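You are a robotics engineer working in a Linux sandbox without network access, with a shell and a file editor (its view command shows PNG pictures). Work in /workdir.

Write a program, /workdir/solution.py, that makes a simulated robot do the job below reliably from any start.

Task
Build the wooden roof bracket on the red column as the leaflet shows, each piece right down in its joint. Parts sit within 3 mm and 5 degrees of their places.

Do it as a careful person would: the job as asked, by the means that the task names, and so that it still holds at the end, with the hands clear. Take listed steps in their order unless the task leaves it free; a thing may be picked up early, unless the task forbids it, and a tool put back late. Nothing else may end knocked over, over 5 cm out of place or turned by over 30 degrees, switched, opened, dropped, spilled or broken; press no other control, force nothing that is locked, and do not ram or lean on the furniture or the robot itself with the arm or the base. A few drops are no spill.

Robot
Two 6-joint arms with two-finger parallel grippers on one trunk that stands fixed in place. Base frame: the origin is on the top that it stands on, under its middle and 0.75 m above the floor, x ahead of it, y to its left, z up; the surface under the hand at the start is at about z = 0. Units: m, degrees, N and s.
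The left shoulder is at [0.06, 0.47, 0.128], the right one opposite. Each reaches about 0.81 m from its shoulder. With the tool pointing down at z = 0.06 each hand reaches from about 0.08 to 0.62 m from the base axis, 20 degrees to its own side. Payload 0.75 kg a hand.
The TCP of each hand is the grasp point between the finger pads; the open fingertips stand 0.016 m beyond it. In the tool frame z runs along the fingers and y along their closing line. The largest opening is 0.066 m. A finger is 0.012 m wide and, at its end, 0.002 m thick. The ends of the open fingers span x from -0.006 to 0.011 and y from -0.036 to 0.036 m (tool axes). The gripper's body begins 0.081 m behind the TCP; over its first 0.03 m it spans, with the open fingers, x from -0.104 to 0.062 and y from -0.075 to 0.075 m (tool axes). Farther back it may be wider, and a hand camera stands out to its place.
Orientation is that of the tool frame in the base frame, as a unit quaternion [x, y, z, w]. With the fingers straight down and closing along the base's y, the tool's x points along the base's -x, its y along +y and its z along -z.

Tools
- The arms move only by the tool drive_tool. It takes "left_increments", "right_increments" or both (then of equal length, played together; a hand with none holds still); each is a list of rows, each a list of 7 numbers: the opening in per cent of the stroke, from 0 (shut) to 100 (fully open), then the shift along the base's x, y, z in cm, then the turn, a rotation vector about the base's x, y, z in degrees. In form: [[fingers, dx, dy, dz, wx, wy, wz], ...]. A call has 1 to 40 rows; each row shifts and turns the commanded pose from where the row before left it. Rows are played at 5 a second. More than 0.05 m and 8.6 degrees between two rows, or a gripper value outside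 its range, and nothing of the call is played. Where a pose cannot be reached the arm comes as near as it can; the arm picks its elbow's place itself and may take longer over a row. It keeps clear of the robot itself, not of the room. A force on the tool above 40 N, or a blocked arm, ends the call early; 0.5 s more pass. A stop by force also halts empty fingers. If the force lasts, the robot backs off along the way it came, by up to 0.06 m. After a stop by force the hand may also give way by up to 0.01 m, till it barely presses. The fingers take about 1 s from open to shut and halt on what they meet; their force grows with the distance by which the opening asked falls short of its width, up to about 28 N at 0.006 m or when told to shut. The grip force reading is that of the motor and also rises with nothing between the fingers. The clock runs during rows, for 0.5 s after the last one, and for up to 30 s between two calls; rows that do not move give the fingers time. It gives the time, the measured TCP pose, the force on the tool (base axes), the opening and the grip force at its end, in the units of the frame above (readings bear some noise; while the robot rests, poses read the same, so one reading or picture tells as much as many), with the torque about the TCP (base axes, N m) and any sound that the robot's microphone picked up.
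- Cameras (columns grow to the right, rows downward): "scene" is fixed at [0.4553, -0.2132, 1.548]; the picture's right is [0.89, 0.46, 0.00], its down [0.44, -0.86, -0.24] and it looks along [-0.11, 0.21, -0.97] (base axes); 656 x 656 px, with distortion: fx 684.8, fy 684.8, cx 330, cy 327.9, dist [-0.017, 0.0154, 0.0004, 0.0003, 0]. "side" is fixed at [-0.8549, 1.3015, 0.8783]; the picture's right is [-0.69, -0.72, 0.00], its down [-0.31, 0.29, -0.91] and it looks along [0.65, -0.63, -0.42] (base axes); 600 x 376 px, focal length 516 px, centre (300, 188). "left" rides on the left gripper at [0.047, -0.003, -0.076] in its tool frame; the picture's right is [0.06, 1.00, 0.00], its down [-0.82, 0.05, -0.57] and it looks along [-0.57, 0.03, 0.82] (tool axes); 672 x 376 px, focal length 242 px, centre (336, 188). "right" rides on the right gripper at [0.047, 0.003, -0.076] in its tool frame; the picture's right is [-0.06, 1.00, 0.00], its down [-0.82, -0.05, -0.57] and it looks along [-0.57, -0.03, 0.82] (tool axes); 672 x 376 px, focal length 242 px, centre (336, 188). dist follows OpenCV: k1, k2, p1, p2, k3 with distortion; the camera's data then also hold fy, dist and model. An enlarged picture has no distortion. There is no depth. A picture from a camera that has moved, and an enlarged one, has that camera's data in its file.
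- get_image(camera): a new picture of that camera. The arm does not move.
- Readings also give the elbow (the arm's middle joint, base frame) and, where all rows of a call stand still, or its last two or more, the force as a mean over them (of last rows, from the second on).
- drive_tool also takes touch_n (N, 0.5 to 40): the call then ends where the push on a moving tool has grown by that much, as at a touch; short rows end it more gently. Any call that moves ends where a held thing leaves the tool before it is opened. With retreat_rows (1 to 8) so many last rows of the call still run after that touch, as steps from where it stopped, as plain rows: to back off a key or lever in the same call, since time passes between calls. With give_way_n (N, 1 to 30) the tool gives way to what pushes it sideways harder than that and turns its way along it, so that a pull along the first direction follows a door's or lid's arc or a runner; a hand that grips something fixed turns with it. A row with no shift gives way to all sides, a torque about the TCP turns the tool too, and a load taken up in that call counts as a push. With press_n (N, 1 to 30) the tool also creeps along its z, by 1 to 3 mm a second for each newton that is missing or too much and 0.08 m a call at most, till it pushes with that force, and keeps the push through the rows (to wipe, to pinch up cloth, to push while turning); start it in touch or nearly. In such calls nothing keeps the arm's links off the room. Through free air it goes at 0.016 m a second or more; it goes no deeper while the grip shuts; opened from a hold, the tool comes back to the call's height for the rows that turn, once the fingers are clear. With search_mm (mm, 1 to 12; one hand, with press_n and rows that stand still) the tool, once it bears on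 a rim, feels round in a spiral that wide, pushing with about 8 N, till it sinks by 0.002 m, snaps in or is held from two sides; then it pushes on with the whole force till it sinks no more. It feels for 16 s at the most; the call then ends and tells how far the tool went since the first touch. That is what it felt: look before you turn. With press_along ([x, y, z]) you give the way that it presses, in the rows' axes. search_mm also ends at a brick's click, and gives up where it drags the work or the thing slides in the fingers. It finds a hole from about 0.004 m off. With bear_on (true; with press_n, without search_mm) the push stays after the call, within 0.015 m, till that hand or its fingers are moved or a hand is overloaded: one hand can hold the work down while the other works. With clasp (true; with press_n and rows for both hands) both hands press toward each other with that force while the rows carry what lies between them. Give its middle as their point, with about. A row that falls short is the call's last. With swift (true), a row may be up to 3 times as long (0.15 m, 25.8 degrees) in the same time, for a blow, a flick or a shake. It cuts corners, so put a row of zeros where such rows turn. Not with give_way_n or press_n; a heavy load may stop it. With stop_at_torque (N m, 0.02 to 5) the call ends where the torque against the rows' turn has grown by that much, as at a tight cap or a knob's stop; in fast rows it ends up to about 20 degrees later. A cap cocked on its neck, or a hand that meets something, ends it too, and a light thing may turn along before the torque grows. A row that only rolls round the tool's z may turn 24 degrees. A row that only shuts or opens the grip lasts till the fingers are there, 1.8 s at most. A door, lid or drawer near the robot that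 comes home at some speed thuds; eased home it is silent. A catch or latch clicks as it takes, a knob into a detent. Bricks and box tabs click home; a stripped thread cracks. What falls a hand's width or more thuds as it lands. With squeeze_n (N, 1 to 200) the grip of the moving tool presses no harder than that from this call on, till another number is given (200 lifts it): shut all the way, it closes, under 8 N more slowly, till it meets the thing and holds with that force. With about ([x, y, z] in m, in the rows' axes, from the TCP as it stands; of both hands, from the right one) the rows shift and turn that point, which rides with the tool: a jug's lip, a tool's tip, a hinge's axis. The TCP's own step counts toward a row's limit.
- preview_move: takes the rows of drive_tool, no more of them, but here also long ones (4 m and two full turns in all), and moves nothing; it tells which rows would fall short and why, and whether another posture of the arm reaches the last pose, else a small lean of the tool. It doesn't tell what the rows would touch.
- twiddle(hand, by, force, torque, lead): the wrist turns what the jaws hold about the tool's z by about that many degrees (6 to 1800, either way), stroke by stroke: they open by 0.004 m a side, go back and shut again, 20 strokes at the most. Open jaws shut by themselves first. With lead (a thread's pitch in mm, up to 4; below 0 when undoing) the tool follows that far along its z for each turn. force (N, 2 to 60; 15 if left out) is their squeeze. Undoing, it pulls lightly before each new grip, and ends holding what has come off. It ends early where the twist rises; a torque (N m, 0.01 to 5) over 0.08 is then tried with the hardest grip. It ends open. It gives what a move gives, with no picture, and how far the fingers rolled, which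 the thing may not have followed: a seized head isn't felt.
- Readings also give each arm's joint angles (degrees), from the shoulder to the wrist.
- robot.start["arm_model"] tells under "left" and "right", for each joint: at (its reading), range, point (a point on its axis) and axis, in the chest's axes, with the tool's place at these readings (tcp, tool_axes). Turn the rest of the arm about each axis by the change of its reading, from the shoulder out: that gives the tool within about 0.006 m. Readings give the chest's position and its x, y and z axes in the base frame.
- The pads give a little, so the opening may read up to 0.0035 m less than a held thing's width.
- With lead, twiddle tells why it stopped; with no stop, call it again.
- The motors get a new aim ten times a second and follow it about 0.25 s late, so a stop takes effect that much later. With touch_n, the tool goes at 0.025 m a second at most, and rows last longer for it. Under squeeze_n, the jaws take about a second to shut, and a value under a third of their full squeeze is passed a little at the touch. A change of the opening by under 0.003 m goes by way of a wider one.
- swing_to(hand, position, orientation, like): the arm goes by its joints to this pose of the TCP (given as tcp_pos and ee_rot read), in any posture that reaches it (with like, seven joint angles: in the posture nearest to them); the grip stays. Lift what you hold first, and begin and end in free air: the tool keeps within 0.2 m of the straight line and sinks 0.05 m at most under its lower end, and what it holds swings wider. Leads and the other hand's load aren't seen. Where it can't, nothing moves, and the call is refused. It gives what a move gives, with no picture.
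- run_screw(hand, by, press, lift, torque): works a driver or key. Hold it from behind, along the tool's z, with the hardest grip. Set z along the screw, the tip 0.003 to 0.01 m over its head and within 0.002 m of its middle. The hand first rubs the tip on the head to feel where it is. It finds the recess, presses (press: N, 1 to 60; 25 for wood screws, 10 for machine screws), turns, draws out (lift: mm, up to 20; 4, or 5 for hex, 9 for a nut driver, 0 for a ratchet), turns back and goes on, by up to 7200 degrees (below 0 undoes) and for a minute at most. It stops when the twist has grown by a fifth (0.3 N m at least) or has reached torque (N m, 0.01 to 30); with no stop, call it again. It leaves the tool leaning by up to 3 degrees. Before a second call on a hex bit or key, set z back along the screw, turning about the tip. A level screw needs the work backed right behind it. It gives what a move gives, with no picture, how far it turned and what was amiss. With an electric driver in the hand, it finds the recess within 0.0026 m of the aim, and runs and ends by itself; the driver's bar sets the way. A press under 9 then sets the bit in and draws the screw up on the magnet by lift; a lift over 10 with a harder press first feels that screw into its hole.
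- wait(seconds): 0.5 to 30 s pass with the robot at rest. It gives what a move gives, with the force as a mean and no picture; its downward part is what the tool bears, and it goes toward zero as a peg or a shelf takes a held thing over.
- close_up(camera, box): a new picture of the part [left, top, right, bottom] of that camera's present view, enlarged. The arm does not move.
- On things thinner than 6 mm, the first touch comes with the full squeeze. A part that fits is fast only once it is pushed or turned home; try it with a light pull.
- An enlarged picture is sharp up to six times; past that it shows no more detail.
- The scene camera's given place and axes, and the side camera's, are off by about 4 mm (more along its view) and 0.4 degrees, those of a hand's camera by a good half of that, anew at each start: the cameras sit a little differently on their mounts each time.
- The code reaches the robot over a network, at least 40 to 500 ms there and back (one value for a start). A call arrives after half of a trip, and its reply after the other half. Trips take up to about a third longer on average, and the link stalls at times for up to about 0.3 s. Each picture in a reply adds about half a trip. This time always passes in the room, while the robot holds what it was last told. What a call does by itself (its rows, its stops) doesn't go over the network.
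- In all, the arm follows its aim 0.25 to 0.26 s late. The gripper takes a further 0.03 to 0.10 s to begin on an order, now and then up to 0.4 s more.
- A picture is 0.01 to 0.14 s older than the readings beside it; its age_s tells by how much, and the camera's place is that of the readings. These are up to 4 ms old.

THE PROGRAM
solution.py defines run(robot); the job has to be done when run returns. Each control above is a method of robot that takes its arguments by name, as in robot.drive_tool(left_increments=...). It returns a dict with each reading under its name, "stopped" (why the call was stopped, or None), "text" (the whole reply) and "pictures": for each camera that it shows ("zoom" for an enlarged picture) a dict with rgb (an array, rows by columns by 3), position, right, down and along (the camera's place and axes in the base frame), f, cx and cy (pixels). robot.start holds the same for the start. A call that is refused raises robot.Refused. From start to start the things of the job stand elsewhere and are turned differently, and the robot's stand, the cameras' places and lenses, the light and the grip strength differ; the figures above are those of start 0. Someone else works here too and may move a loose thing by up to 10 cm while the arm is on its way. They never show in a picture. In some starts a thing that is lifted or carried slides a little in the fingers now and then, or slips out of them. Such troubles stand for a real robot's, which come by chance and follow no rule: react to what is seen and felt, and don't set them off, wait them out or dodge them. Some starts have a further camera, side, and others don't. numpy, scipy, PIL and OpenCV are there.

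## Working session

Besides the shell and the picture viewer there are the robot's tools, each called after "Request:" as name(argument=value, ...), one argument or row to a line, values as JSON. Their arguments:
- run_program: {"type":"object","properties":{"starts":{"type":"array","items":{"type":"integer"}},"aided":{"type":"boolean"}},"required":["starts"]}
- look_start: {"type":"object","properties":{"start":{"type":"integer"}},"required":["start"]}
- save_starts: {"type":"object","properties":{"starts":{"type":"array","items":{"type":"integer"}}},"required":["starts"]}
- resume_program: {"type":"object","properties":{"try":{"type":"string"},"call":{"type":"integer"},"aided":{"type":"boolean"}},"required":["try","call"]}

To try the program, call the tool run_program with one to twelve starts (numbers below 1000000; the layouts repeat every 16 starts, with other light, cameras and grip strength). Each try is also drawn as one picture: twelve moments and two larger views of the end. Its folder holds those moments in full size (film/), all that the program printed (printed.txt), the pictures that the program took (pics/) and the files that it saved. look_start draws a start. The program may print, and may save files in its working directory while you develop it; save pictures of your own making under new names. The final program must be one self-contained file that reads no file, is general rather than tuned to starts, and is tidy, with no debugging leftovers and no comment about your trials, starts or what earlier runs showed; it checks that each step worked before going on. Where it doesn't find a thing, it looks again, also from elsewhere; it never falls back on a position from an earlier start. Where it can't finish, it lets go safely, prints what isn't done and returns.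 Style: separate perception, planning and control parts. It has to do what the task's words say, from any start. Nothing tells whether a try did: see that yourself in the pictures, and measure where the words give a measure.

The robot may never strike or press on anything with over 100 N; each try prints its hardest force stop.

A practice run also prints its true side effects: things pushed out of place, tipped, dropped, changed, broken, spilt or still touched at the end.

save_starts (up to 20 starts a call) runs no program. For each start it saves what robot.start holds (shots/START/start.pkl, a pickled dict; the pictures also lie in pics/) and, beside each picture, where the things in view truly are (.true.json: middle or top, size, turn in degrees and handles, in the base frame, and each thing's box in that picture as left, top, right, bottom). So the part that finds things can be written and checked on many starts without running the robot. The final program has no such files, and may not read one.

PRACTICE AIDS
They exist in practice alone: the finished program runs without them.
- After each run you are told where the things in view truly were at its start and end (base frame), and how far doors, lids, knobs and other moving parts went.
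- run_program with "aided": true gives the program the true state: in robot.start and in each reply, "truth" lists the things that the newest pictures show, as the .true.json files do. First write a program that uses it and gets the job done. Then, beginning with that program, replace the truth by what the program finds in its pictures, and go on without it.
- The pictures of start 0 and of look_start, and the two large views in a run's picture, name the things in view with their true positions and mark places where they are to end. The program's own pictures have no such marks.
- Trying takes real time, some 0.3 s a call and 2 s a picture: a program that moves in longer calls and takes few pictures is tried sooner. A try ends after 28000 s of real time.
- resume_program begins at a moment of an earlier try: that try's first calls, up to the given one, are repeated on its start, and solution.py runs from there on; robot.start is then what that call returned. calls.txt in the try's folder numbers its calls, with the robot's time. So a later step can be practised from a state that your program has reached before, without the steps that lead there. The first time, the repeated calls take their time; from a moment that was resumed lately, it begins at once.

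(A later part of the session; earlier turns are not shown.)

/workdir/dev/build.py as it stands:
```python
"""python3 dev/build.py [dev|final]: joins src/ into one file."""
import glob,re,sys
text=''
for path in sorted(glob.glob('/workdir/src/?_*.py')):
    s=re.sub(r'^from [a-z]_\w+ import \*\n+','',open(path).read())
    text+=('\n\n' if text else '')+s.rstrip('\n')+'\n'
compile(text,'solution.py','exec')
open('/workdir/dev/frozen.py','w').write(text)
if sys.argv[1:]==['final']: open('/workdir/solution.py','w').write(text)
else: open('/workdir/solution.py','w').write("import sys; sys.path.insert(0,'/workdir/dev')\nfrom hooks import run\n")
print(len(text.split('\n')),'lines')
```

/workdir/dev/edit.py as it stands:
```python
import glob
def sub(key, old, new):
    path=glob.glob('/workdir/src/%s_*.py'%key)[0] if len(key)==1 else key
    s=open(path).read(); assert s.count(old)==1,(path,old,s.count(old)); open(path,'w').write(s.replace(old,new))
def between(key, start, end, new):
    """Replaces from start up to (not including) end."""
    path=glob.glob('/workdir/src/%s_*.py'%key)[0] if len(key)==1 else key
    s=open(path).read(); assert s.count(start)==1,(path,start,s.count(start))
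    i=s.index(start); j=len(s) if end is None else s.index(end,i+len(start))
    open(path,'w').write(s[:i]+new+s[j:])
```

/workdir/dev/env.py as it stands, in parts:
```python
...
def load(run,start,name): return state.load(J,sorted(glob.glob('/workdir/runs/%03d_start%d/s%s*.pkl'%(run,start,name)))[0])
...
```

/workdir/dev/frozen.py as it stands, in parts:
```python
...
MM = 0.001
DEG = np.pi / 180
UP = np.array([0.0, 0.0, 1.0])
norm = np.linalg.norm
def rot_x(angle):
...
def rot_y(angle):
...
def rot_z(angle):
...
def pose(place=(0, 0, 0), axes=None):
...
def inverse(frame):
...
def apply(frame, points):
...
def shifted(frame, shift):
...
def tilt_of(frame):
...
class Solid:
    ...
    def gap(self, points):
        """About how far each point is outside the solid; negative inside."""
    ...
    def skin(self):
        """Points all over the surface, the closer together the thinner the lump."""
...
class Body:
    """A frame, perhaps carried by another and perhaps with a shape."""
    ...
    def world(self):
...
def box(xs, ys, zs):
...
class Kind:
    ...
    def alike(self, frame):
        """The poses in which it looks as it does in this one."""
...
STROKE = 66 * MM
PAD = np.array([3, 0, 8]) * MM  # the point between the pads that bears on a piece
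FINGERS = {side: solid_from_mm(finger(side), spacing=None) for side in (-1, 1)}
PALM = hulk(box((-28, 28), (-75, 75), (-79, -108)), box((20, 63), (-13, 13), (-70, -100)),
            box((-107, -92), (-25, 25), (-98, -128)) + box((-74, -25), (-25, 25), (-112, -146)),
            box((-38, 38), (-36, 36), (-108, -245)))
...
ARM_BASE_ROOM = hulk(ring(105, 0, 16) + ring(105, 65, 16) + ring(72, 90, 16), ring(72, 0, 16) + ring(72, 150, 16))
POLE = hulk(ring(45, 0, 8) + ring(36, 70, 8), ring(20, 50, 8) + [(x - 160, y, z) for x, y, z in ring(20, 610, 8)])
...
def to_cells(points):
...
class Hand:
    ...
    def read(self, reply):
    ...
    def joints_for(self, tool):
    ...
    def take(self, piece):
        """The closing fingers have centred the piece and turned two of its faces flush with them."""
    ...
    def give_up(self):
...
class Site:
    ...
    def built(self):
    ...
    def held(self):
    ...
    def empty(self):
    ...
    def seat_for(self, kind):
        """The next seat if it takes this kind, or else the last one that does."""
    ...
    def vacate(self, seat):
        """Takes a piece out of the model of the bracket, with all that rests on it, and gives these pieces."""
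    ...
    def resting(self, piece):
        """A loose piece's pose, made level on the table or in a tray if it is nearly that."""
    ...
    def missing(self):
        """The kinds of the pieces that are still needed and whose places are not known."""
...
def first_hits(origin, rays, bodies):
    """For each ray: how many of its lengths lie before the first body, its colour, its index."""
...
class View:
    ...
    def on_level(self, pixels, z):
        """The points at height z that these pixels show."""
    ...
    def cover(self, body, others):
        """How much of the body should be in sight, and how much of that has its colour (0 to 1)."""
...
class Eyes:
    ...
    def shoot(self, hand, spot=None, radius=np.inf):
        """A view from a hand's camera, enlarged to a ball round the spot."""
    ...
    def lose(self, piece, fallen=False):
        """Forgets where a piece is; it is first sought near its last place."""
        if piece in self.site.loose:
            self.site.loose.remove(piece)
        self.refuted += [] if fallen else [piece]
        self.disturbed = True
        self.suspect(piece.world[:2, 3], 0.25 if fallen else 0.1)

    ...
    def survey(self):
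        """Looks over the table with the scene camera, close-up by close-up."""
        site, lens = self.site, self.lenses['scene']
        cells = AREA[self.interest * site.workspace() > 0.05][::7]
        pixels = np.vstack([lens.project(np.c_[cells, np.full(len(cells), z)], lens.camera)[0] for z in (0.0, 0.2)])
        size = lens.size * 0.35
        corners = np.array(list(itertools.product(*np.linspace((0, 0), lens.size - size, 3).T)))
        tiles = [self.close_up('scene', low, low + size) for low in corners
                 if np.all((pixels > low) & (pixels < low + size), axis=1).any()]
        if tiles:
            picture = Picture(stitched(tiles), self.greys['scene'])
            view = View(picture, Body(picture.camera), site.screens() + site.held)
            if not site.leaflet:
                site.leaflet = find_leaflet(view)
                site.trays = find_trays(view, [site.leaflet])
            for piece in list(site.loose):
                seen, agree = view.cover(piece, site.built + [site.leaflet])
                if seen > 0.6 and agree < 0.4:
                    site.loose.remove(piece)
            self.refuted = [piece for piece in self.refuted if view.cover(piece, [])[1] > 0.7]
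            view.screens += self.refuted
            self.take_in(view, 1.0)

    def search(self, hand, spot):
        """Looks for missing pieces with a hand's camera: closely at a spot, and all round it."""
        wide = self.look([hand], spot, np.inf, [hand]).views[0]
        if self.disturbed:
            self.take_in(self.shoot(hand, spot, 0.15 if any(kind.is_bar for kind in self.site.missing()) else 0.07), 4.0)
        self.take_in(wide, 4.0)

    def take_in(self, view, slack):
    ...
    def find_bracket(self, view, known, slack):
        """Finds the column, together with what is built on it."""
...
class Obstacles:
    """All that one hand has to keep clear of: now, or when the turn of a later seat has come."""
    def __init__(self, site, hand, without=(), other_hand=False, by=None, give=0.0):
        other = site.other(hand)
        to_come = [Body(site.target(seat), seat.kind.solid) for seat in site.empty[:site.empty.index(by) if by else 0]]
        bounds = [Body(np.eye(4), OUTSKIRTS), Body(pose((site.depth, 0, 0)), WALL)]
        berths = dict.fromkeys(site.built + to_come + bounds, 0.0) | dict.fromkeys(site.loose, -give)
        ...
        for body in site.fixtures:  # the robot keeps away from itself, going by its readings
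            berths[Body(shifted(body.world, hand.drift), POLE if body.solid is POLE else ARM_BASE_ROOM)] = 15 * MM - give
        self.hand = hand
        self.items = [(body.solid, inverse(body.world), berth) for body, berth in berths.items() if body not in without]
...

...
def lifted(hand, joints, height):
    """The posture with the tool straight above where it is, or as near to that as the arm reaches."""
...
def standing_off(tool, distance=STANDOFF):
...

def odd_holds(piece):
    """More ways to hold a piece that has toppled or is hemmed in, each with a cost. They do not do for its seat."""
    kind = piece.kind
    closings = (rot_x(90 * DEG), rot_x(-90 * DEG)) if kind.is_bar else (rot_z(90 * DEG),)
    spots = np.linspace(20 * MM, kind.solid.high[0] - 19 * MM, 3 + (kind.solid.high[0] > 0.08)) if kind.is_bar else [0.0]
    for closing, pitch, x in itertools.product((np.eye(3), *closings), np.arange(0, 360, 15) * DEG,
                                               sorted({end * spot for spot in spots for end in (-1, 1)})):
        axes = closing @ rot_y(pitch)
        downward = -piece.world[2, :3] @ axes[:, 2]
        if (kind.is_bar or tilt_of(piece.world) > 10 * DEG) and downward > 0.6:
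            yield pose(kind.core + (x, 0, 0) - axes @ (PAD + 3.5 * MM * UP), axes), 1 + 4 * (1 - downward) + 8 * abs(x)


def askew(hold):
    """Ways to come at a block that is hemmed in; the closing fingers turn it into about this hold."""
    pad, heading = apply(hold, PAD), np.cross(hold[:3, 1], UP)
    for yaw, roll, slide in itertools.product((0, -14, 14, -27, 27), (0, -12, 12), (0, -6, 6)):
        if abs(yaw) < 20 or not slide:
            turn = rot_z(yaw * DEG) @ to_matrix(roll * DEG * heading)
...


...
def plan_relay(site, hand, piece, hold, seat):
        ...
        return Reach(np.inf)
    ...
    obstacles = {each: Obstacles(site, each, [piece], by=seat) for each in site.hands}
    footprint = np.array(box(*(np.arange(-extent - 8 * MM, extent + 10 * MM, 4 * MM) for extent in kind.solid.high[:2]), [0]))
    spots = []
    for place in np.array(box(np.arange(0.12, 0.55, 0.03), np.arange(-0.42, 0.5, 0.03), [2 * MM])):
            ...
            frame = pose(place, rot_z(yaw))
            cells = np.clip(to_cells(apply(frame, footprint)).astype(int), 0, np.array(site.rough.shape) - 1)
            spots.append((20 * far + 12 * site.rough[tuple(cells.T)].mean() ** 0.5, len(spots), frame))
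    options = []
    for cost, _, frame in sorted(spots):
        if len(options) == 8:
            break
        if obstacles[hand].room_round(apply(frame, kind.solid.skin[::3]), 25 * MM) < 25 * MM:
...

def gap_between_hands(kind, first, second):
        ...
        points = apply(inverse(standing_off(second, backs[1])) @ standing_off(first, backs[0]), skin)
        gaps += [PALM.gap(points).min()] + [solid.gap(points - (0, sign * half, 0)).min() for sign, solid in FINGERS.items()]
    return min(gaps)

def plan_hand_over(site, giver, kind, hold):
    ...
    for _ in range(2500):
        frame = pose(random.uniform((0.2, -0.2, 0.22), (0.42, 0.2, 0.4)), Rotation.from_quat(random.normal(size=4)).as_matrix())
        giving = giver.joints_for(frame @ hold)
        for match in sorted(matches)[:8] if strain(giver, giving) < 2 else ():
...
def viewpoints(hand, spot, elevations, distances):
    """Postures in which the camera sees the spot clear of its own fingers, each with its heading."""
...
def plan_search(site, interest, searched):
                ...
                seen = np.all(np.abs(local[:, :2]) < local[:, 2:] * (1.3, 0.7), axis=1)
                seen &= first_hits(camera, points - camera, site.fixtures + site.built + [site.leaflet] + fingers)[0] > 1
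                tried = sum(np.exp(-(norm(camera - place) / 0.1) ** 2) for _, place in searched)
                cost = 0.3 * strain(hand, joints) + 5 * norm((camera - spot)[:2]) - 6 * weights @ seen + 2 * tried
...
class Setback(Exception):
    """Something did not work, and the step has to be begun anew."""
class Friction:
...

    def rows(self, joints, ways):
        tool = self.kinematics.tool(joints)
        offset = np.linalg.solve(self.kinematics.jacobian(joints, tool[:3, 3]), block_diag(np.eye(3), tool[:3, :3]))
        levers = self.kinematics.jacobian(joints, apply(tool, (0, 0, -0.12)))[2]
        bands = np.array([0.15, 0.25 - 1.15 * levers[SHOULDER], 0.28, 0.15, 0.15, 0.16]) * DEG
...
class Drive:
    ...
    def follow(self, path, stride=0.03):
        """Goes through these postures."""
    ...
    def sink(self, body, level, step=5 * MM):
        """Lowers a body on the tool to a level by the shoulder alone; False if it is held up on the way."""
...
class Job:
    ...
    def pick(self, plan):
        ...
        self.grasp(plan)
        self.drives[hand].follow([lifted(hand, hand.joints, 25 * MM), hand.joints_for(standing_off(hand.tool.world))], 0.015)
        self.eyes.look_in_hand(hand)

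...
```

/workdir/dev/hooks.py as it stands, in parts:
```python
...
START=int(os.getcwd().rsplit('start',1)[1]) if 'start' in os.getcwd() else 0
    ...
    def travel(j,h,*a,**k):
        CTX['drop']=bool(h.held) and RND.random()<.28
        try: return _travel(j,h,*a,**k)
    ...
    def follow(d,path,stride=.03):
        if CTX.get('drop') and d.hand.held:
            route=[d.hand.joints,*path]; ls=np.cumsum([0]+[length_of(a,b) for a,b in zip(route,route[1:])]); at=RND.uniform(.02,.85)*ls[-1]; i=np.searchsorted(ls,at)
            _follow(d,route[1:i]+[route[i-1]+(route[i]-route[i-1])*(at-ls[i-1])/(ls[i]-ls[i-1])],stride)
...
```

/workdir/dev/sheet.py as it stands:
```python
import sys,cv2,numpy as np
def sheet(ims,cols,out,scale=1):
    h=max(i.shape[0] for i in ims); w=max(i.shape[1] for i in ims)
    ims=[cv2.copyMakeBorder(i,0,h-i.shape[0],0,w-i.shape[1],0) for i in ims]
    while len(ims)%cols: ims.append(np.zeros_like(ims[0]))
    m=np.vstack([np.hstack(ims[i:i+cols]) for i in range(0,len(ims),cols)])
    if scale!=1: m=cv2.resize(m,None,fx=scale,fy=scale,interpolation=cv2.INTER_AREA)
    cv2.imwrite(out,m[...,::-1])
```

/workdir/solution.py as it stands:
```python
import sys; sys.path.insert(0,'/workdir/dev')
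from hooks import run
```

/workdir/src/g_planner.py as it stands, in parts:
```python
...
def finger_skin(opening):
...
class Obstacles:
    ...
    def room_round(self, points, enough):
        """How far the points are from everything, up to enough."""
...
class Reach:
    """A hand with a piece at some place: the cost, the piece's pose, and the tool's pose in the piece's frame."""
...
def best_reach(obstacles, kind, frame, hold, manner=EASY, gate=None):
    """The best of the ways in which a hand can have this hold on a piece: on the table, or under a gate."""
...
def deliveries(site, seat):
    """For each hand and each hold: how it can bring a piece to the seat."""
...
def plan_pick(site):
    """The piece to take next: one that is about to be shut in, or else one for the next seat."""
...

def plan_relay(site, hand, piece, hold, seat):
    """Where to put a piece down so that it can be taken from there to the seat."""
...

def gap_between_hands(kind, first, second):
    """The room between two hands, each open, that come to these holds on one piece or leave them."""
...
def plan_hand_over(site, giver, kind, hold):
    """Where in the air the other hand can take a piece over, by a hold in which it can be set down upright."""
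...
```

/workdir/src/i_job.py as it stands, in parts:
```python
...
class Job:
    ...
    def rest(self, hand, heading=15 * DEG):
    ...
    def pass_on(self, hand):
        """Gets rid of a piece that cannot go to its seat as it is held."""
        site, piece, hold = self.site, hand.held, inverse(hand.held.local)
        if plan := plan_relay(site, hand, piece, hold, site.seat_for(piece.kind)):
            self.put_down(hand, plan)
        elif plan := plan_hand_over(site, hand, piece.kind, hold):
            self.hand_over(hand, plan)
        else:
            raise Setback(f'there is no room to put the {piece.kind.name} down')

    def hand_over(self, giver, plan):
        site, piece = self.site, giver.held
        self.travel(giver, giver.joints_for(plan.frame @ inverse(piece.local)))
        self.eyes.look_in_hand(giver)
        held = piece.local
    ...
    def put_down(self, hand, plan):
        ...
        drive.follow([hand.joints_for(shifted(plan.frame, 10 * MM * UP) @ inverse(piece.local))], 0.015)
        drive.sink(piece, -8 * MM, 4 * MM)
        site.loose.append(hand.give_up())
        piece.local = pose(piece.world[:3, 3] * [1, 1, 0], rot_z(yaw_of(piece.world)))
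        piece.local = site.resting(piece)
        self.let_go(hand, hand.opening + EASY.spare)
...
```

View /tmp/a.png

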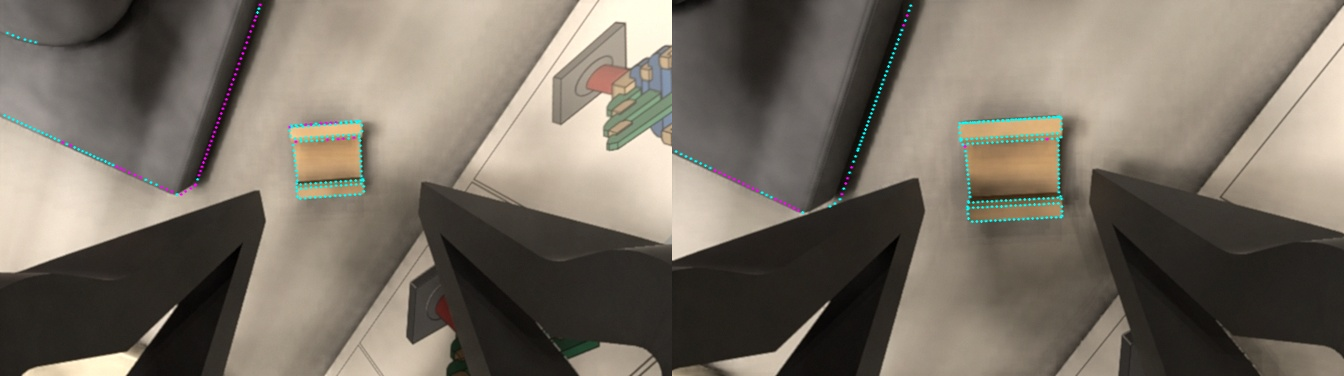

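```bash
cd /workdir; grep -n -B12 -A8 "sink [0-9]* False" runs/034_start513/log.txt | cut -c1-220 | grep -v "^--" | tail -45; grep -n -B14 -A5 "sink [0-9]* False" runs/034_start514/log.txt | cut -c1-220 | tail -25
```

```text
174-c345 v80 F l d[-6 -2 0] t[1 0 -1] loose 0.94
175-c347 v81 loose 0.95
176-c349 settle 1 True [0.7 -0.5 -0.2 -0.1 -0. 0. ]
177-c352 v82 inhand 0.96 pad [24.2 0.2 11.8] axis z [-10. -0.5 -56.4] w 15.1
178-c352 FIT left 9 long blue arm [290. 38.4 140.2] cost 1.3
179-c353 travel left off [-1.9 -1.5 -0.8]
180-c354 v83 F l d[0 1 -1] t[-1 1 -1] held 0.94 built 0.88 ERR [-5.4 -3.3 54.5 1.8 -2.1 0.7] L[-0. -0. -1.]
181-c358 v84 F held 0.96 MOVED [5.7 0.3 0.9 0.5 0.8 -0. ] r d[-3 -6 -5] t[-1 2 -2] built 0.94 ERR [4.3 -0.5 31.3 1.9 1.2 0.4] L[0.3 -0.1 -1.2]
182-c360 settle 2 True [0.1 0.7 0.9 -0.4 -0.6 0.2]
183-c362 v85 held 0.93 built 0.93 ERR [1.1 0.4 24.9 1.5 -0.1 0.2] L[0. 0. -0.9]
184-c364 settle 2 True [0.6 0.3 -0.8 -0.6 -0.4 0.1]
185-c366 v86 held 0.93 built 0.94 ERR [-0.2 -0.2 25.8 1.6 0.3 -0.1] L[0. 0.1 -0.7]
186:c371 sink 5 False 1.1
187-c373 v87 held 0.91 built 0.91 ERR [0.9 0.6 15. 0.4 0.3 -0. ] L[-0.1 -0. -0.8]
188-c378 settle 5 True [0. -0.9 -0.7 0.3 -0.8 -0. ]
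189-c380 v88 held 0.92 built 0.91 ERR [-0.3 0.3 15.3 0.2 0.8 -0. ] L[0.1 0. -0.6]
190-c382 sink 2 True -0.2
191-c384 v89 held 0.83 built 0.89 ERR [0. 0.4 7.2 -1. 0.7 0.1] L[-0.1 -0. -0.7]
192-c385 sink 1 True -0.2
193-c386 sink 1 True -0.7
194-c390 v90 built 0.94 SEAT [-0.1 -0. 0. 0.4 -0.1 0. ] 0.96 each 77/77 125/131 71/76 79/81 126/135 71/78 109/114 129/129 405/448 393/408 L[0.1 -0.2 -0.6]
277-c552 v127 FOUND 4 missing {} tilted [('small block', 179)] TRUE [('small block', [407, 60, 10], 180)]
278-c552 PICK left small block [393.5 13.7 10. ] cost 14.1 tool z [-6.9 27.8 -49.6] pad [-1.5 5.8 11.5] manner 2 t 903
279-c553 travel right off [-0.5 0.5 0.9]
280-c554 travel left off [-1.8 -1.1 -1.1]
281-c555 v128 F l d[-1 -1 2] t[1 -1 -2] loose 0.91 built 0.53 L[0.2 0.3 -0.5]
282-c557 v129 loose 0.90 built 0.69 L[-0. -0. -0.]
283-c559 settle 2 True [0.5 -0.5 0.6 0.1 -0.1 -0.1]
284-c561 settle 1 True [-0.1 0.3 -0.2 -0. -0. -0. ]
285-c564 v130 inhand 0.96 pad [0.2 10.4 11.3] axis z [ 1.2 28.5 -49.7] w 27.3
286-c564 PUT left
287-c565 travel left off [-0.9 -1.4 1.5]
288-c566 v131 F l d[4 0 0] t[-2 1 -3] held 0.92 MOVED [-0.2 1.2 -1.2 3.9 -0.1 -1.2] built 0.59 ERR [178.4 -129.4 -117.4 1.4 2.1 66.8] L[0.3 -0.5 0.8]
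289:c577 sink 10 False 7.4
290-c579 down at [152.4 122.5 10. ]
291-c579 PICK left small block [152.4 122.5 10. ] cost 2.8 tool z [-11.9 0. -56. ] pad [0. 0. 13.5] manner 0 t 965
292-c580 travel left off [-0.8 1.4 -3.4]
293-c581 v132 F l d[0 -1 0] t[1 0 -3] loose 0.91 built 0.36 L[0. 0. 0.]
294-c583 v133 loose 0.94 built 0.00 L[0. 0. 0.]
295-c584 settle 1 True [0.7 -0.2 -0.6 -0. -0.3 0.1]
296-c586 settle 1 True [0.3 0.3 0.2 0. -0. 0. ]
297-c589 v134 inhand 0.79 pad [0.5 -0.2 13.6] axis z [-12.4 -0.3 -55.9] w 27.3
267-c514 v128 F l d[-11 14 -5] t[1 0 -4] loose 0.97
268-c516 v129 loose 0.97
269-c520 v130 inhand 0.97 pad [-27.2 -1.4 12.1] axis z [28.4 1.2 -49.7] w 15.1
270-c520 FIT left 15 blue beam [320.7 -26.1 174.2] cost 2.4
271-c521 travel right off [-0.2 -0.8 -0.2]
272-c522 travel left off [-3.9 -1.4 -0.4]
273-c523 v131 F l d[-5 13 -7] t[1 2 -2] held 0.97 built 0.95 ERR [0.2 -1.6 55.1 1.9 -0.5 -1.3] L[-0.2 0. 0. ]
274-c527 v132 F held 0.92 MOVED [7.5 0.2 0.9 0.4 0.4 0. ] r d[-5 17 1] t[-2 0 -4] built 0.95 ERR [7.9 -1.6 31.9 1. 1. 0.4] L[0.4 -0.1 -0. ]
275-c531 settle 4 True [-0.1 -0.3 0.8 -0.4 -0.8 0.4]
276-c533 v133 held 0.73 built 0.95 ERR [0.5 -0.4 25.8 1. 0.6 0. ] L[0.2 0.1 -0.3]
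277-c535 sink 2 True -1.4
278-c537 v134 held 0.81 MOVED [-0. 0.2 -2.6 0.2 -0.1 -0. ] built 0.94 ERR [-0.2 0.7 9. 0.2 0.4 -0.1] L[0.3 0. -0.2]
279-c544 settle 7 True [-0.4 0.4 0.1 -0.2 -0.4 -0. ]
280-c546 v135 held 0.85 built 0.95 ERR [0.4 -0.5 15.2 0.7 0.3 0. ] L[0.2 0. -0.1]
281:c550 sink 4 False 1.6
282-c552 v136 held 0.82 built 0.94 ERR [-0.1 0.3 8.6 -0. 0.3 -0. ] L[0.2 0.1 -0.3]
283-c553 sink 1 True -2.1
284-c554 settle 1 True [-0.3 0.2 0.1 0.6 0.6 0.3]
285-c556 v137 held 0.81 built 0.90 ERR [0.4 0.3 2.7 -1.3 -0.2 -0.3] L[0.1 0.1 0. ]
286-c557 sink 1 True -0.8
```

```bash
cd /workdir/dev; cat > /tmp/e.py <<'E'
import sys; sys.path.insert(0,'/workdir/dev')
from edit import *
sub('h','''    def rows(self, joints, ways):
        tool = self.kinematics.tool(joints)
''','''    def rows(self, joints, ways):
        joints = np.clip(joints, *self.kinematics.limits.T)  # a stretched arm would make the offset boundless
        tool = self.kinematics.tool(joints)
''')
E
python3 /tmp/e.py; python3 build.py; cat ../src/d_tracker.py; awk 'length>120{print FILENAME": "FNR": "length}' ../src/*.py
```

```text
2451 lines
from c_model import *

# =============================================================================================
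# Perception: pictures, and the fit of solid models to their edges
# =============================================================================================

# Each paint as log(red / green), log(blue / green), with the table's grey at zero.
PAINTS = [(NEUTRAL, 0.0, 0.0), (NEUTRAL, 0.01, -0.10), (NEUTRAL, -0.06, 0.14),
          (WOOD, 0.15, -0.22), (GREEN, -0.30, -0.11), (BLUE, -0.26, 0.36), (RED, 0.48, 0.0)]


def tints(rgb):
    logs = np.log(cv2.GaussianBlur(rgb.astype(np.float32), (0, 0), 0.8) + 8)
    return np.dstack([logs[..., 0] - logs[..., 1], logs[..., 2] - logs[..., 1]])


class Picture:
    """A pinhole picture. Pixel i covers the coordinates from i to i + 1."""

    def __init__(self, data, grey=None):
        self.f, self.centre = data['f'], np.array([data['cx'], data['cy']])
        self.rgb = np.asarray(data['rgb'])
        self.size = np.array(self.rgb.shape[1::-1])
        self.camera = camera_pose(data)
        self.smooth = cv2.GaussianBlur(self.rgb.astype(np.float32), (0, 0), 0.7)
        self.tints = tints(self.rgb)
        self.grey = np.zeros(2) if grey is None else grey

    @cached_property
    def paints(self):
        """For each colour, how surely each pixel shows it, from 0 to 1."""
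        tint = self.tints - self.grey.astype(np.float32)
        costs = np.array([(tint[..., 0] - a) ** 2 + (tint[..., 1] - b) ** 2 for _, a, b in PAINTS])
        odds = np.exp(np.maximum(costs.min(0) - costs, -0.2) / 0.009)
        odds /= odds.sum(0)
        return {colour: own for (colour, _, _), own in zip(PAINTS, odds) if colour != NEUTRAL}

    def project(self, points, camera):
        """Pixels and depths of points, seen from the given pose of the camera."""
        local = apply(inverse(camera), points)
        depth = np.maximum(local[..., 2], 1e-4)
        return local[..., :2] / depth[..., None] * self.f + self.centre, depth

    def rays(self, pixels, camera):
        flat = (np.asarray(pixels, float) - self.centre) / self.f
        local = np.concatenate([flat, np.ones(flat.shape[:-1] + (1,))], axis=-1)
        return local @ camera[:3, :3].T

    def contains(self, pixels, margin=0):
        return np.all((pixels > margin) & (pixels < self.size - margin), axis=-1)


def sample(image, pixels):
    at = (pixels - 0.5).astype(np.float32)
    return cv2.remap(image, at[..., 0], at[..., 1], cv2.INTER_LINEAR, borderMode=cv2.BORDER_REPLICATE)


def first_hits(origin, rays, bodies):
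    """For each ray: how many of its lengths lie before the first body, its colour, its index."""
    depth, colour = np.full(len(rays), np.inf), np.full(len(rays), NEUTRAL)
    which = np.full(len(rays), -1)
    directions = unit(rays)
    for index, body in enumerate(bodies):
        back = inverse(body.world)
        towards = body.middle - origin
        near = np.nonzero(towards @ towards - (directions @ towards) ** 2 < body.solid.radius ** 2)[0]
        if len(near):
            hit, paint = body.solid.cast(apply(back, origin), rays[near] @ back[:3, :3].T)
            nearer = hit < depth[near]
            depth[near[nearer]], colour[near[nearer]], which[near[nearer]] = hit[nearer], paint[nearer], index
    return depth, colour, which


@dataclass
class View:
    """A picture, the body that is its camera, and bodies that only stand in the way."""
    picture: Picture
    camera: Body
    screens: list

    @property
    def origin(self):
        return self.camera.world[:3, 3]

    def project(self, points):
        return self.picture.project(points, self.camera.world)[0]

    def on_level(self, pixels, z):
        """The points at height z that these pixels show."""
        rays = self.picture.rays(pixels, self.camera.world)
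        return self.origin + rays * ((z - self.origin[2]) / np.minimum(rays[..., 2:], -1e-3))

    def cover(self, body, others):
        """How much of the body should be in sight, and how much of that has its colour (0 to 1)."""
        corners = self.project(apply(body.world, body.solid.corners))
        pixels = np.array(list(itertools.product(*np.linspace(corners.min(0), corners.max(0), 36).T)))
        rays = self.picture.rays(pixels, self.camera.world)
        depth, colour, _ = first_hits(self.origin, rays, [body])
        own = np.isfinite(depth) & (colour != STONE)
        pixels, rays, depth, colour = pixels[own], rays[own], depth[own], colour[own]
        seen = self.picture.contains(pixels) & (first_hits(self.origin, rays, others + self.screens)[0] > depth)
        agree = sum(sample(self.picture.paints[paint], pixels[None, seen & (colour == paint)]).sum()
                    for paint in np.unique(colour[seen]))
        return seen.sum() / max(1, len(seen)), agree / max(1, seen.sum())


class Outline:
    """Points on the edges that a camera should see of some bodies."""

    def __init__(self, view, bodies, stride):
        picture, camera = view.picture, view.camera.world
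        origin = camera[:3, 3]
        columns = []
        for index, body in enumerate(bodies):
            solid, world = body.solid, body.world
            facing = np.einsum('nfk,nk->nf', solid.faces, unit(apply(inverse(world), origin) - solid.points))
            sharp = np.sum(solid.faces[:, 0] * solid.faces[:, 1], axis=1) < 0.85
            rim = facing.min(1) <= 0
            points = apply(world, solid.points)
            pixels, depth = picture.project(points, camera)
            along = picture.project(points + solid.tangents @ world[:3, :3].T * solid.spacing, camera)[0] - pixels
            every = np.maximum(1, np.round(stride / np.maximum(norm(along, axis=1), 0.05))).astype(int)
            keep = (facing.max(1) > 0) & (rim | sharp) & (depth > 0.02) & picture.contains(pixels, 4)
            keep &= (solid.edge_ranks % every == np.minimum(every // 2, 2)) & (rim | (solid.edge_colours < STONE))
            normal = unit(along[keep, ::-1] * [1, -1])
            outward = solid.faces[keep].sum(1) @ world[:3, :3].T
            back_face = solid.faces[np.nonzero(keep)[0], facing[keep].argmin(1)] @ world[:3, :3].T
            outward = np.where(rim[keep, None], unit(outward) + 0.01 * back_face, outward)
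            side = picture.project(points[keep] + 1e-4 * outward, camera)[0] - pixels[keep]
            normal *= np.where(np.sum(side * normal, axis=1) < 0, -1, 1)[:, None]
            columns.append((np.full(keep.sum(), index), solid.points[keep], points[keep], pixels[keep], normal,
                            rim[keep], solid.edge_colours[keep], solid.edge_ids[keep] + 1000 * index))
        owner, local, points, pixels, normal, rim, colour, edge = map(np.concatenate, zip(*columns))
        rays = points - origin
        depth = first_hits(origin, rays, bodies + view.screens)[0]
        keep = (1 - depth) * norm(rays, axis=1) < 0.4 * MM
        behind = np.full(len(keep), -1)
        probe = keep & rim
        outer_rays = picture.rays(pixels[probe] + 2.0 * normal[probe], camera)
        behind[probe] = first_hits(origin, outer_rays, bodies)[1]
        self.bodies, self.owner, self.local = bodies, owner[keep], local[keep]
        self.normal, self.colour, self.edge = normal[keep], colour[keep], edge[keep]
        self.border = (rim & (behind != colour))[keep]

    def __len__(self):
        return len(self.owner)

    def points(self):
        worlds = np.array([body.world for body in self.bodies])[self.owner]
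        return np.einsum('nij,nj->ni', worlds[:, :3, :3], self.local) + worlds[:, :3, 3]


def colour_steps(picture, outline, pixels, reach):
    """Offsets along the normals to where each edge's colour ends, and which were found."""
    width = 3 if reach < 10 else 5
    steps = np.arange(-reach - width, reach + width + 1.0)
    lines = pixels[:, None] + steps[None, :, None] * outline.normal[:, None]
    profile = np.zeros(lines.shape[:2], np.float32)
    for colour in (WOOD, GREEN, BLUE, RED):
        own = outline.border & (outline.colour == colour)
        if own.any():
            profile[own] = sample(picture.paints[colour], lines[own])
    kernel = np.r_[np.ones(width), 0, -np.ones(width)][None] / width
    drop = cv2.filter2D(profile, -1, kernel)[:, width:-width]
    steps = steps[width:-width]
    best = np.argmax(drop * (1 - 0.4 * (steps / reach) ** 2), axis=1)
    return steps[best], drop[np.arange(len(best)), best] > 0.45


def contrast_steps(picture, outline, pixels, reach):
    """Offsets along the normals to the nearest clear edge in the picture, and which were found."""
    steps = np.arange(-reach - 1, reach + 1.01, 0.5)
    lines = pixels[:, None] + steps[None, :, None] * outline.normal[:, None]
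    along = outline.normal[:, None, ::-1] * [1, -1]
    profile = sum(sample(picture.smooth, lines + side * along) for side in (-2, -1, 0, 1, 2)) / 5
    slope = norm(profile[:, 2:] - profile[:, :-2], axis=2)
    inner = slope[:, 1:-1]
    peaks = (inner >= slope[:, :-2]) & (inner > slope[:, 2:])
    steps = steps[2:-2]
    best = np.argmax(peaks * np.sqrt(inner) * np.exp(-0.5 * (steps / (0.7 * reach)) ** 2), axis=1)
    rows = np.arange(len(best))
    before, peak, after = (slope[rows, best + i] for i in range(3))
    refined = steps[best] + 0.25 * (before - after) / np.minimum(before - 2 * peak + after, -1e-6)
    clear = peak > 1.2 + 0.012 * profile.mean((1, 2)) + 1.3 * slope.min(1)
    return refined, peaks[rows, best] & clear


# The stages of a fit: how many pixels to search, and whether by colour or by contrast.
COARSE = ((24, True), (24, True), (12, True), (6, True), (3, False), (2, False), (2, False))
MEDIUM = COARSE[2:]
FINE = ((5, True), (3, False), (2, False), (2, False))


class Fit:
    """Adjusts the poses of some bodies till their edges lie on those in the pictures."""

    def __init__(self):
        self.bodies, self.homes, self.stiffness = [], [], []
        self.views, self.expected, self.found = [], Counter(), Counter()

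    def free(self, body, shift, turn, axes=np.eye(3), home=None):
        """Lets a body stray from its home by about so much, along and about the given axes."""
        own = body.world[:3, :3].T @ axes
        self.bodies.append(body)
        self.homes.append(body.local.copy() if home is None else home)
        self.stiffness += [own / np.broadcast_to(spread, 3) ** 2 @ own.T for spread in (shift, turn)]
        return self

    def run(self, views, bodies, stages=MEDIUM):
        prior = block_diag(*self.stiffness)
        self.views = views
        for number, (reach, by_colour) in enumerate(stages if bodies else ()):
            if number == 0 or stages[number - 1] != stages[number]:
                outlines = [Outline(view, bodies, 8 if by_colour else 5) for view in views]
            terms = [self._measure(view, outline, reach, by_colour)
                     for view, outline in zip(views, outlines) if len(outline)]
            if not terms:
                break
            rows, offsets, weights, owner, expected = map(np.concatenate, zip(*terms))
            strayed = np.concatenate([step_between(home, body.local) for home, body in zip(self.homes, self.bodies)])
            step = np.zeros(len(strayed))
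            for scale in np.geomspace(reach / 2, max(0.6, reach / 6), 4):
                trust = weights / (1 + ((offsets - rows @ step) / scale) ** 2) ** 2
                weight = prior + rows.T @ (rows * trust[:, None])
                step = np.linalg.solve(weight, rows.T @ (trust * offsets) - prior @ strayed)
            for body, own in zip(self.bodies, step.reshape(-1, 6)):
                body.local = nudged(body.local, own)
            good = np.abs(offsets - rows @ step) < (2.5 if by_colour else 1.2)
            for index, body in enumerate(bodies):
                self.expected[body] = int(np.sum(expected == index))
                self.found[body] = int(np.sum(good & (owner == index)))
        return self

    def share(self, *bodies):
        """How much of these bodies' edges the pictures bear out, from 0 to 1."""
        return sum(self.found[body] for body in bodies) / (3 + sum(self.expected[body] for body in bodies))

    def _jacobian(self, points, gradients, body):
        """How gradients . points changes with the poses, for points that ride on the body."""
        rows = np.zeros((len(points), len(self.bodies), 6))
        for link in body.chain():
            if link in self.bodies:
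                world = link.world
                gradient = gradients @ world[:3, :3]
                rows[:, self.bodies.index(link)] = np.c_[gradient, np.cross(apply(inverse(world), points), gradient)]
        return rows.reshape(len(points), 6 * len(self.bodies))

    def _measure(self, view, outline, reach, by_colour):
        picture, camera = view.picture, view.camera
        points, world = outline.points(), camera.world
        pixels, depth = picture.project(points, world)
        offsets, found = (colour_steps if by_colour else contrast_steps)(picture, outline, pixels, reach)
        usable = outline.border & (outline.colour < STONE) if by_colour else np.ones(len(outline), bool)
        points, depth, normal, owner = points[found], depth[found], outline.normal[found], outline.owner[found]
        inward = -np.sum(normal * (pixels[found] - picture.centre), axis=1) / picture.f
        gradients = np.c_[normal, inward] @ world[:3, :3].T * (picture.f / depth)[:, None]
        rows = -self._jacobian(points, gradients, camera)
        for index in np.unique(owner):
            own = owner == index
            rows[own] += self._jacobian(points[own], gradients[own], outline.bodies[index])
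        # The points of one edge share its errors, so that a long edge counts for little more than a short one.
        _, edge, count = np.unique(outline.edge[found], return_inverse=True, return_counts=True)
        slack = np.where(outline.colour[found] == STONE, 0.4, np.where(outline.border[found], 0.06, 0.12)) * MM
        shared = (slack * picture.f / depth) ** 2 + (1.0 if by_colour else 0.15) ** 2
        weights = 1 / (0.4 ** 2 + shared * count[edge] / 2)
        return rows, offsets[found], weights, owner, outline.owner[usable]


def register(mover, views, bodies, reach):
    """Shifts a body, and all that it carries, to where the colours' borders best match the pictures."""
    steps = np.linspace(-reach, reach, 13)
    shifts = np.array(box(steps, steps, steps))
    scores = np.ones(len(shifts))
    for view in views:
        outline = Outline(view, bodies, 20)
        signs = np.array([(mover in body.chain()) - (mover in view.camera.chain()) for body in bodies])[outline.owner]
        for colour, paint in view.picture.paints.items():
            own = outline.border & (outline.colour == colour) & (signs != 0)
            if own.any():
                points = outline.points()[own] + shifts[:, None] * signs[own, None]
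                pixels, depth = view.picture.project(points, view.camera.world)
                across = outline.normal[own] * (reach / 7 * view.picture.f / depth)[..., None]
                scores += np.sum(sample(paint, pixels - across) - sample(paint, pixels + across), axis=1)
    best = shifts[np.argmax(scores * (1 - 0.25 * np.sum(shifts ** 2, axis=1) / reach ** 2))]
    mover.local = nudged(mover.local, np.r_[best @ mover.world[:3, :3], 0, 0, 0])
../src/f_eyes.py: 99: 121
../src/g_planner.py: 29: 121
../src/g_planner.py: 216: 121
../src/g_planner.py: 354: 126
../src/g_planner.py: 383: 125
../src/g_planner.py: 396: 128
../src/g_planner.py: 432: 124
../src/g_planner.py: 464: 121
../src/i_job.py: 257: 125
```

```bash
cd /workdir/dev; cat > /tmp/e.py <<'E'
import sys; sys.path.insert(0,'/workdir/dev')
from edit import *
sub('f','''            self.take_in(self.shoot(hand, spot, 0.15 if any(kind.is_bar for kind in self.site.missing()) else 0.07), 4.0)
''','''            radius = 0.15 if any(kind.is_bar for kind in self.site.missing()) else 0.07
            self.take_in(self.shoot(hand, spot, radius), 4.0)
''')
sub('g','''            berths[Body(shifted(body.world, hand.drift), POLE if body.solid is POLE else ARM_BASE_ROOM)] = 15 * MM - give
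''','''            solid = POLE if body.solid is POLE else ARM_BASE_ROOM
            berths[Body(shifted(body.world, hand.drift), solid)] = 15 * MM - give
''')
between('g','def odd_holds(piece):','def askew(hold):','''def odd_holds(piece):
    """More ways to hold a piece that has toppled or is hemmed in, each with a cost."""
    kind = piece.kind
    if kind.is_bar:
        spots = np.linspace(20 * MM, kind.solid.high[0] - 19 * MM, 4)
        closings, spots = (rot_x(90 * DEG), rot_x(-90 * DEG)), np.r_[spots, -spots]
    elif tilt_of(piece.world) > 10 * DEG:
        closings, spots = (rot_z(90 * DEG),), [0.0]
    else:
        return
    for closing, pitch, x in itertools.product((np.eye(3), *closings), np.arange(0, 360, 15) * DEG, spots):
        axes = closing @ rot_y(pitch)
        downward = -piece.world[2, :3] @ axes[:, 2]
        if downward > 0.6:
            yield pose(kind.core + (x, 0, 0) - axes @ (PAD + 3.5 * MM * UP), axes), 5 - 4 * downward + 8 * abs(x)


''')
sub('g','''    footprint = np.array(box(*(np.arange(-extent - 8 * MM, extent + 10 * MM, 4 * MM) for extent in kind.solid.high[:2]), [0]))
''','''    patch = box(*(np.arange(-extent - 8 * MM, extent + 10 * MM, 4 * MM) for extent in kind.solid.high[:2]), [0])
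''')
sub('g','to_cells(apply(frame, footprint))','to_cells(apply(frame, patch))')
sub('g','''        gaps += [PALM.gap(points).min()] + [solid.gap(points - (0, sign * half, 0)).min() for sign, solid in FINGERS.items()]
''','''        gaps.append(PALM.gap(points).min())
        gaps += [solid.gap(points - (0, sign * half, 0)).min() for sign, solid in FINGERS.items()]
''')
sub('g','''        frame = pose(random.uniform((0.2, -0.2, 0.22), (0.42, 0.2, 0.4)), Rotation.from_quat(random.normal(size=4)).as_matrix())
''','''        place = random.uniform((0.2, -0.2, 0.22), (0.42, 0.2, 0.4))
        frame = pose(place, Rotation.from_quat(random.normal(size=4)).as_matrix())
''')
sub('g','''    options = []
    for joints, heading, camera in viewpoints(watcher, spot + 8 * MM * UP, np.array([15, 27, 40]) * DEG, (0.2, 0.27, 0.35)):
''','''    options, elevations = [], np.array([15, 27, 40]) * DEG
    for joints, heading, camera in viewpoints(watcher, spot + 8 * MM * UP, elevations, (0.2, 0.27, 0.35)):
''')
sub('g','''                seen &= first_hits(camera, points - camera, site.fixtures + site.built + [site.leaflet] + fingers)[0] > 1
''','''                seen &= first_hits(camera, points - camera, screens + fingers)[0] > 1
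''')
sub('g','''    options = []
    for hand in site.hands:
        obstacles = Obstacles(site, hand)
        for joints, _, camera''','''    options, screens = [], site.fixtures + site.built + [site.leaflet]
    for hand in site.hands:
        obstacles = Obstacles(site, hand)
        for joints, _, camera''')
sub('i','''        self.drives[hand].follow([lifted(hand, hand.joints, 25 * MM), hand.joints_for(standing_off(hand.tool.world))], 0.015)
''','''        way_up = [lifted(hand, hand.joints, 25 * MM), hand.joints_for(standing_off(hand.tool.world))]
        self.drives[hand].follow(way_up, 0.015)
''')
E
python3 /tmp/e.py; python3 build.py; awk 'length>120{print FILENAME": "FNR": "$0}' ../src/*.py
cat > unused.py <<'E'
import ast,re,collections
s=open('/workdir/dev/frozen.py').read(); t=ast.parse(s)
names=set()
for n in ast.walk(t):
    if isinstance(n,(ast.FunctionDef,ast.ClassDef)): names.add(n.name)
    if isinstance(n,ast.Name) and isinstance(n.ctx,ast.Store): names.add(n.id)
    if isinstance(n,ast.Attribute) and isinstance(n.ctx,ast.Store): names.add(n.attr)
    if isinstance(n,ast.alias): names.add(n.asname or n.name)
used=collections.Counter([n.id for n in ast.walk(t) if isinstance(n,ast.Name) and isinstance(n.ctx,ast.Load)]+[n.attr for n in ast.walk(t) if isinstance(n,ast.Attribute) and isinstance(n.ctx,ast.Load)])
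print([n for n in names if not used[n] and not n.startswith('_')])
for f in ast.walk(t):
    if isinstance(f,ast.FunctionDef):
        loads={n.id for n in ast.walk(f) if isinstance(n,ast.Name) and isinstance(n.ctx,ast.Load)}
        st={n.id for n in ast.walk(f) if isinstance(n,ast.Name) and isinstance(n.ctx,ast.Store)}|{a.arg for a in f.args.args}
        u=[x for x in st-loads if x not in('_','self')]
        if u: print(f.name,u)
E
python3 unused.py
```

```text
2460 lines
['on_level']
```

```bash
cd /workdir/dev; grep -l on_level *.py; cat > /tmp/e.py <<'E'
import sys; sys.path.insert(0,'/workdir/dev')
from edit import *
between('d','    def on_level(self','    def cover(self','')
E
python3 /tmp/e.py; python3 build.py; cat > tcover.py <<'E'
from env import *
for f in sorted(glob.glob('/workdir/runs/03[2-4]_start*/s*_take.pkl')):
    snap=state.load(J,f); site=snap[0]; view,slack=snap[4:6]
    if slack>1 or len(site.built)<2: continue
    out=[]
    for p in site.built[1:]:
        seen,agree=view.cover(p,[q for q in site.built if q is not p]+[site.leaflet])
        out.append('%d/%d'%(seen*100,agree*100))
    print(f.split('/')[3][4:],f[-13:-9],' '.join(out))
E
python3 tcover.py
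```

```text
frozen.py
2455 lines
start35 0362 44/83 45/92 56/81 100/88 100/91 100/88 100/85
start37 0658 39/57 12/61 2/99 36/57 35/48 41/42 41/34 69/94 76/79 100/75 100/74 100/85 100/74
start43 0247 47/79 45/91 96/87 100/91 100/85
start512 0159 69/76 100/91
start513 0175 48/79 69/93 100/90 100/87
start513 0195 48/79 69/93 100/90 100/87
start513 0314 42/80 55/93 61/92 100/87 100/88 100/86 100/89
start513 0498 26/85 33/92 2/80 32/78 32/77 44/60 44/64 73/96 99/92 100/86 100/91
start513 0520 26/85 33/93 2/79 32/78 32/77 44/60 44/64 73/96 99/92 100/86 100/91
start513 0545 26/85 33/92 2/80 32/78 32/78 44/60 44/64 73/96 99/92 100/86 100/91
start514 0429 31/61 22/83 1/0 31/61 32/68 42/50 41/55 70/89 90/86 100/81 100/89 100/85
start517 0125 66/87 94/93
start517 0212 47/80 83/92 99/88
start517 0263 47/80 67/90 99/89 100/86
start517 0351 47/80 51/92 99/87 100/86 100/88
start517 0483 26/80 30/89 42/84 30/78 30/74 100/89 100/88 97/95
start517 0513 27/78 29/89 42/82 30/76 30/73 100/86 100/86 97/94
start517 0535 27/78 29/89 42/82 30/76 30/73 100/86 100/86 97/94
start517 0622 25/78 29/88 3/0 30/74 30/69 41/56 41/60 90/93 100/87
```

```bash
cd /workdir/dev; cat > /tmp/e.py <<'E'
import sys; sys.path.insert(0,'/workdir/dev')
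from edit import *
between('f','''            for piece in list(site.loose):
                seen, agree''','''            self.refuted = [piece for piece in self.refuted''','''            if site.column and not site.located:
                self.find_bracket(view, site.loose + [site.leaflet], 1.0)
                site.located = True  # if it is nowhere as a whole, a part of it has fallen
            self.forget_absent(view)
''')
sub('f','''    def search(self, hand, spot):
''','''    def forget_absent(self, view):
        """Forgets the pieces that are no longer where they were, on the table or on the bracket."""
        site = self.site

        def is_gone(piece):
            seen, agree = view.cover(piece, [each for each in site.built if each is not piece] + [site.leaflet])
            return seen > 0.6 and agree < 0.4

        site.loose = [piece for piece in site.loose if not is_gone(piece)]
        for seat in site.seats[:0:-1]:
            if seat.piece and is_gone(seat.piece):
                site.vacate(seat)
                self.disturbed = True

    def search(self, hand, spot):
''')
between('g','def plan_relay(','def gap_between_hands','''def plan_relay(site, hand, piece, hold, seat, rest=np.eye(4)):
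    """Where to put a piece down so that it can be taken from there to the seat; upright, or in the given rest."""
    kind, upright = piece.kind, tilt_of(rest) < DEG
    if apply(rest @ hold, np.vstack([finger_skin(STROKE), PALM.skin]))[:, 2].min() < 0:
        return Reach(np.inf)
    onward = sorted(filter(None, deliveries(site, seat)))[:10 * upright]
    obstacles = {each: Obstacles(site, each, [piece], by=seat) for each in site.hands}
    patch = box(*(np.arange(-extent - 8 * MM, extent + 10 * MM, 4 * MM) for extent in kind.solid.high[:2]), [0])
    spots = []
    for place in np.array(box(np.arange(0.12, 0.55, 0.03), np.arange(-0.42, 0.5, 0.03), [2 * MM])):
        far = sum((norm(place - each.base.world[:3, 3]) - 0.36) ** 2 for each in {hand} | {r.hand for r in onward[:1]})
        for yaw in np.arange(0, 2 * np.pi / (kind.symmetry if upright else 1), 22.5 * DEG):
            frame = pose(place, rot_z(yaw))
            cells = np.clip(to_cells(apply(frame, patch)).astype(int), 0, np.array(site.rough.shape) - 1)
            spots.append((20 * far + 12 * site.rough[tuple(cells.T)].mean() ** 0.5, len(spots), frame @ rest))
    options = []
    for cost, _, frame in sorted(spots):
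        if len(options) == 8:
            break
        if obstacles[hand].room_round(apply(frame, kind.solid.skin[::3]), 25 * MM) < 25 * MM:
            continue
        put = best_reach(obstacles[hand], kind, frame, hold)
        if put:
            again = min((best_reach(obstacles[each.hand], kind, frame, each.hold).cost / 2 + each.cost
                         for each in onward), default=0.0)
            if np.isfinite(again):
                options.append(Reach(cost + put.cost / 2 + again, hand, put.frame, hold))
    return min(options, default=Reach(np.inf))


def plan_lay_aside(site, hand, piece, hold, seat):
    """Where to put a piece down on whichever face is most nearly turned away from the hand."""
    rests = [turned for rest in piece.kind.rests(True) for turned in piece.kind.alike(rest)]
    return plan_relay(site, hand, piece, hold, seat, min(rests, key=lambda rest: (rest @ hold)[2, 2]))


''')
between('i','''        site, piece, hold = self.site, hand.held, inverse(hand.held.local)
        if plan := plan_relay''','''    def hand_over(self''','''        site, piece, hold = self.site, hand.held, inverse(hand.held.local)
        seat = site.seat_for(piece.kind)
        if plan := plan_relay(site, hand, piece, hold, seat):
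            self.put_down(hand, plan)
        elif hand.setbacks < 4 and (plan := plan_hand_over(site, hand, piece.kind, hold)):
            self.hand_over(hand, plan)
        elif plan := plan_lay_aside(site, hand, piece, hold, seat):
            self.put_down(hand, plan)
        else:
            raise Setback(f'there is no room to put the {piece.kind.name} down')

''')
between('i','''        drive.sink(piece, -8 * MM, 4 * MM)''','''        piece.local = site.resting(piece)''','''        drive.sink(piece, plan.frame[2, 3] - 10 * MM, 4 * MM)
        site.loose.append(hand.give_up())
        piece.local = shifted(plan.frame, (piece.world - plan.frame)[:3, 3] * [1, 1, 0])
''')
E
python3 /tmp/e.py; python3 build.py; grep -n "setbacks" ../src/*.py; sed -n '/def hand_over/,/def let_go/p' ../src/i_job.py
```

```text
2479 lines
../src/c_model.py:96:        self.setbacks = 0   # since it took that piece
../src/c_model.py:158:        self.held, self.setbacks = piece, 0
../src/i_job.py:128:            hand.setbacks += 1
../src/i_job.py:144:        elif hand.held.kind is seat.kind and hand.setbacks % 3 < 2 and (plan := plan_delivery(site, hand, seat)):
../src/i_job.py:267:        elif hand.setbacks < 4 and (plan := plan_hand_over(site, hand, piece.kind, hold)):
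    def hand_over(self, giver, plan):
        site, piece = self.site, giver.held
        self.travel(giver, giver.joints_for(plan.frame @ inverse(piece.local)))
        self.eyes.look_in_hand(giver)
        held = piece.local
        site.loose.append(giver.give_up())
        plan.piece, plan.frame = piece, piece.world
        try:
            self.grasp(plan, on_table=False)
        except Setback:
            site.loose = [each for each in site.loose if each is not piece]
            piece.local = giver.tool.world @ held
            giver.take(piece)
            self.let_go(plan.hand, self.drives[plan.hand].opening or plan.hand.opening + NARROW.spare)
            raise
        self.let_go(giver, giver.opening + NARROW.spare)
        self.eyes.look_in_hand(plan.hand)

    def let_go(self, hand, opening):
```

```bash
cd /workdir/dev; cat > /tmp/e.py <<'E'
import sys; sys.path.insert(0,'/workdir/dev')
from edit import *
sub('c',"        self.held, self.setbacks = piece, 0\n","        self.held = piece\n")
sub('i',"""        site.loose.remove(piece)
        hand.take(piece)
""","""        site.loose.remove(piece)
        hand.take(piece)
        hand.setbacks = 0
""")
sub('f',"""            if site.column and not site.located:
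""","""            if len(site.built) > 1 and not site.located:
""")
sub('/workdir/dev/hooks.py',"RND.random()<.28","RND.random()<(.28 if START<700 else .2)")
sub('/workdir/dev/hooks.py',"at=RND.uniform(.02,.85)*ls[-1]","at=(RND.uniform(.02,.85) if START<700 else RND.uniform(.7,.999))*ls[-1]")
E
python3 /tmp/e.py; python3 build.py; cat > t512.py <<'E'
from env import *
snap=load(34,512,'0159_adv'); site=snap[0]
p=[p for p in site.loose if tilt_of(p.world)>.3][0]
seat=site.empty[0]; kind=p.kind
t=time.time()
pl=plan_pick(site); print(pl.cost,pl.hand and pl.hand.side,time.time()-t)
a=plan_lay_aside(site,pl.hand,p,pl.hold,seat); print(a.cost,a.frame,time.time()-t)
E
python3 t512.py; python3 build.py final
```

```text
2480 lines
10.072654015309316 left 5.153981924057007
0.3596222299201935 [[ 0.9  0.  -0.4  0.2]
 [-0.4  0.  -0.9  0.2]
 [ 0.   1.   0.   0. ]
 [ 0.   0.   0.   1. ]] 7.225008249282837
2480 lines
```

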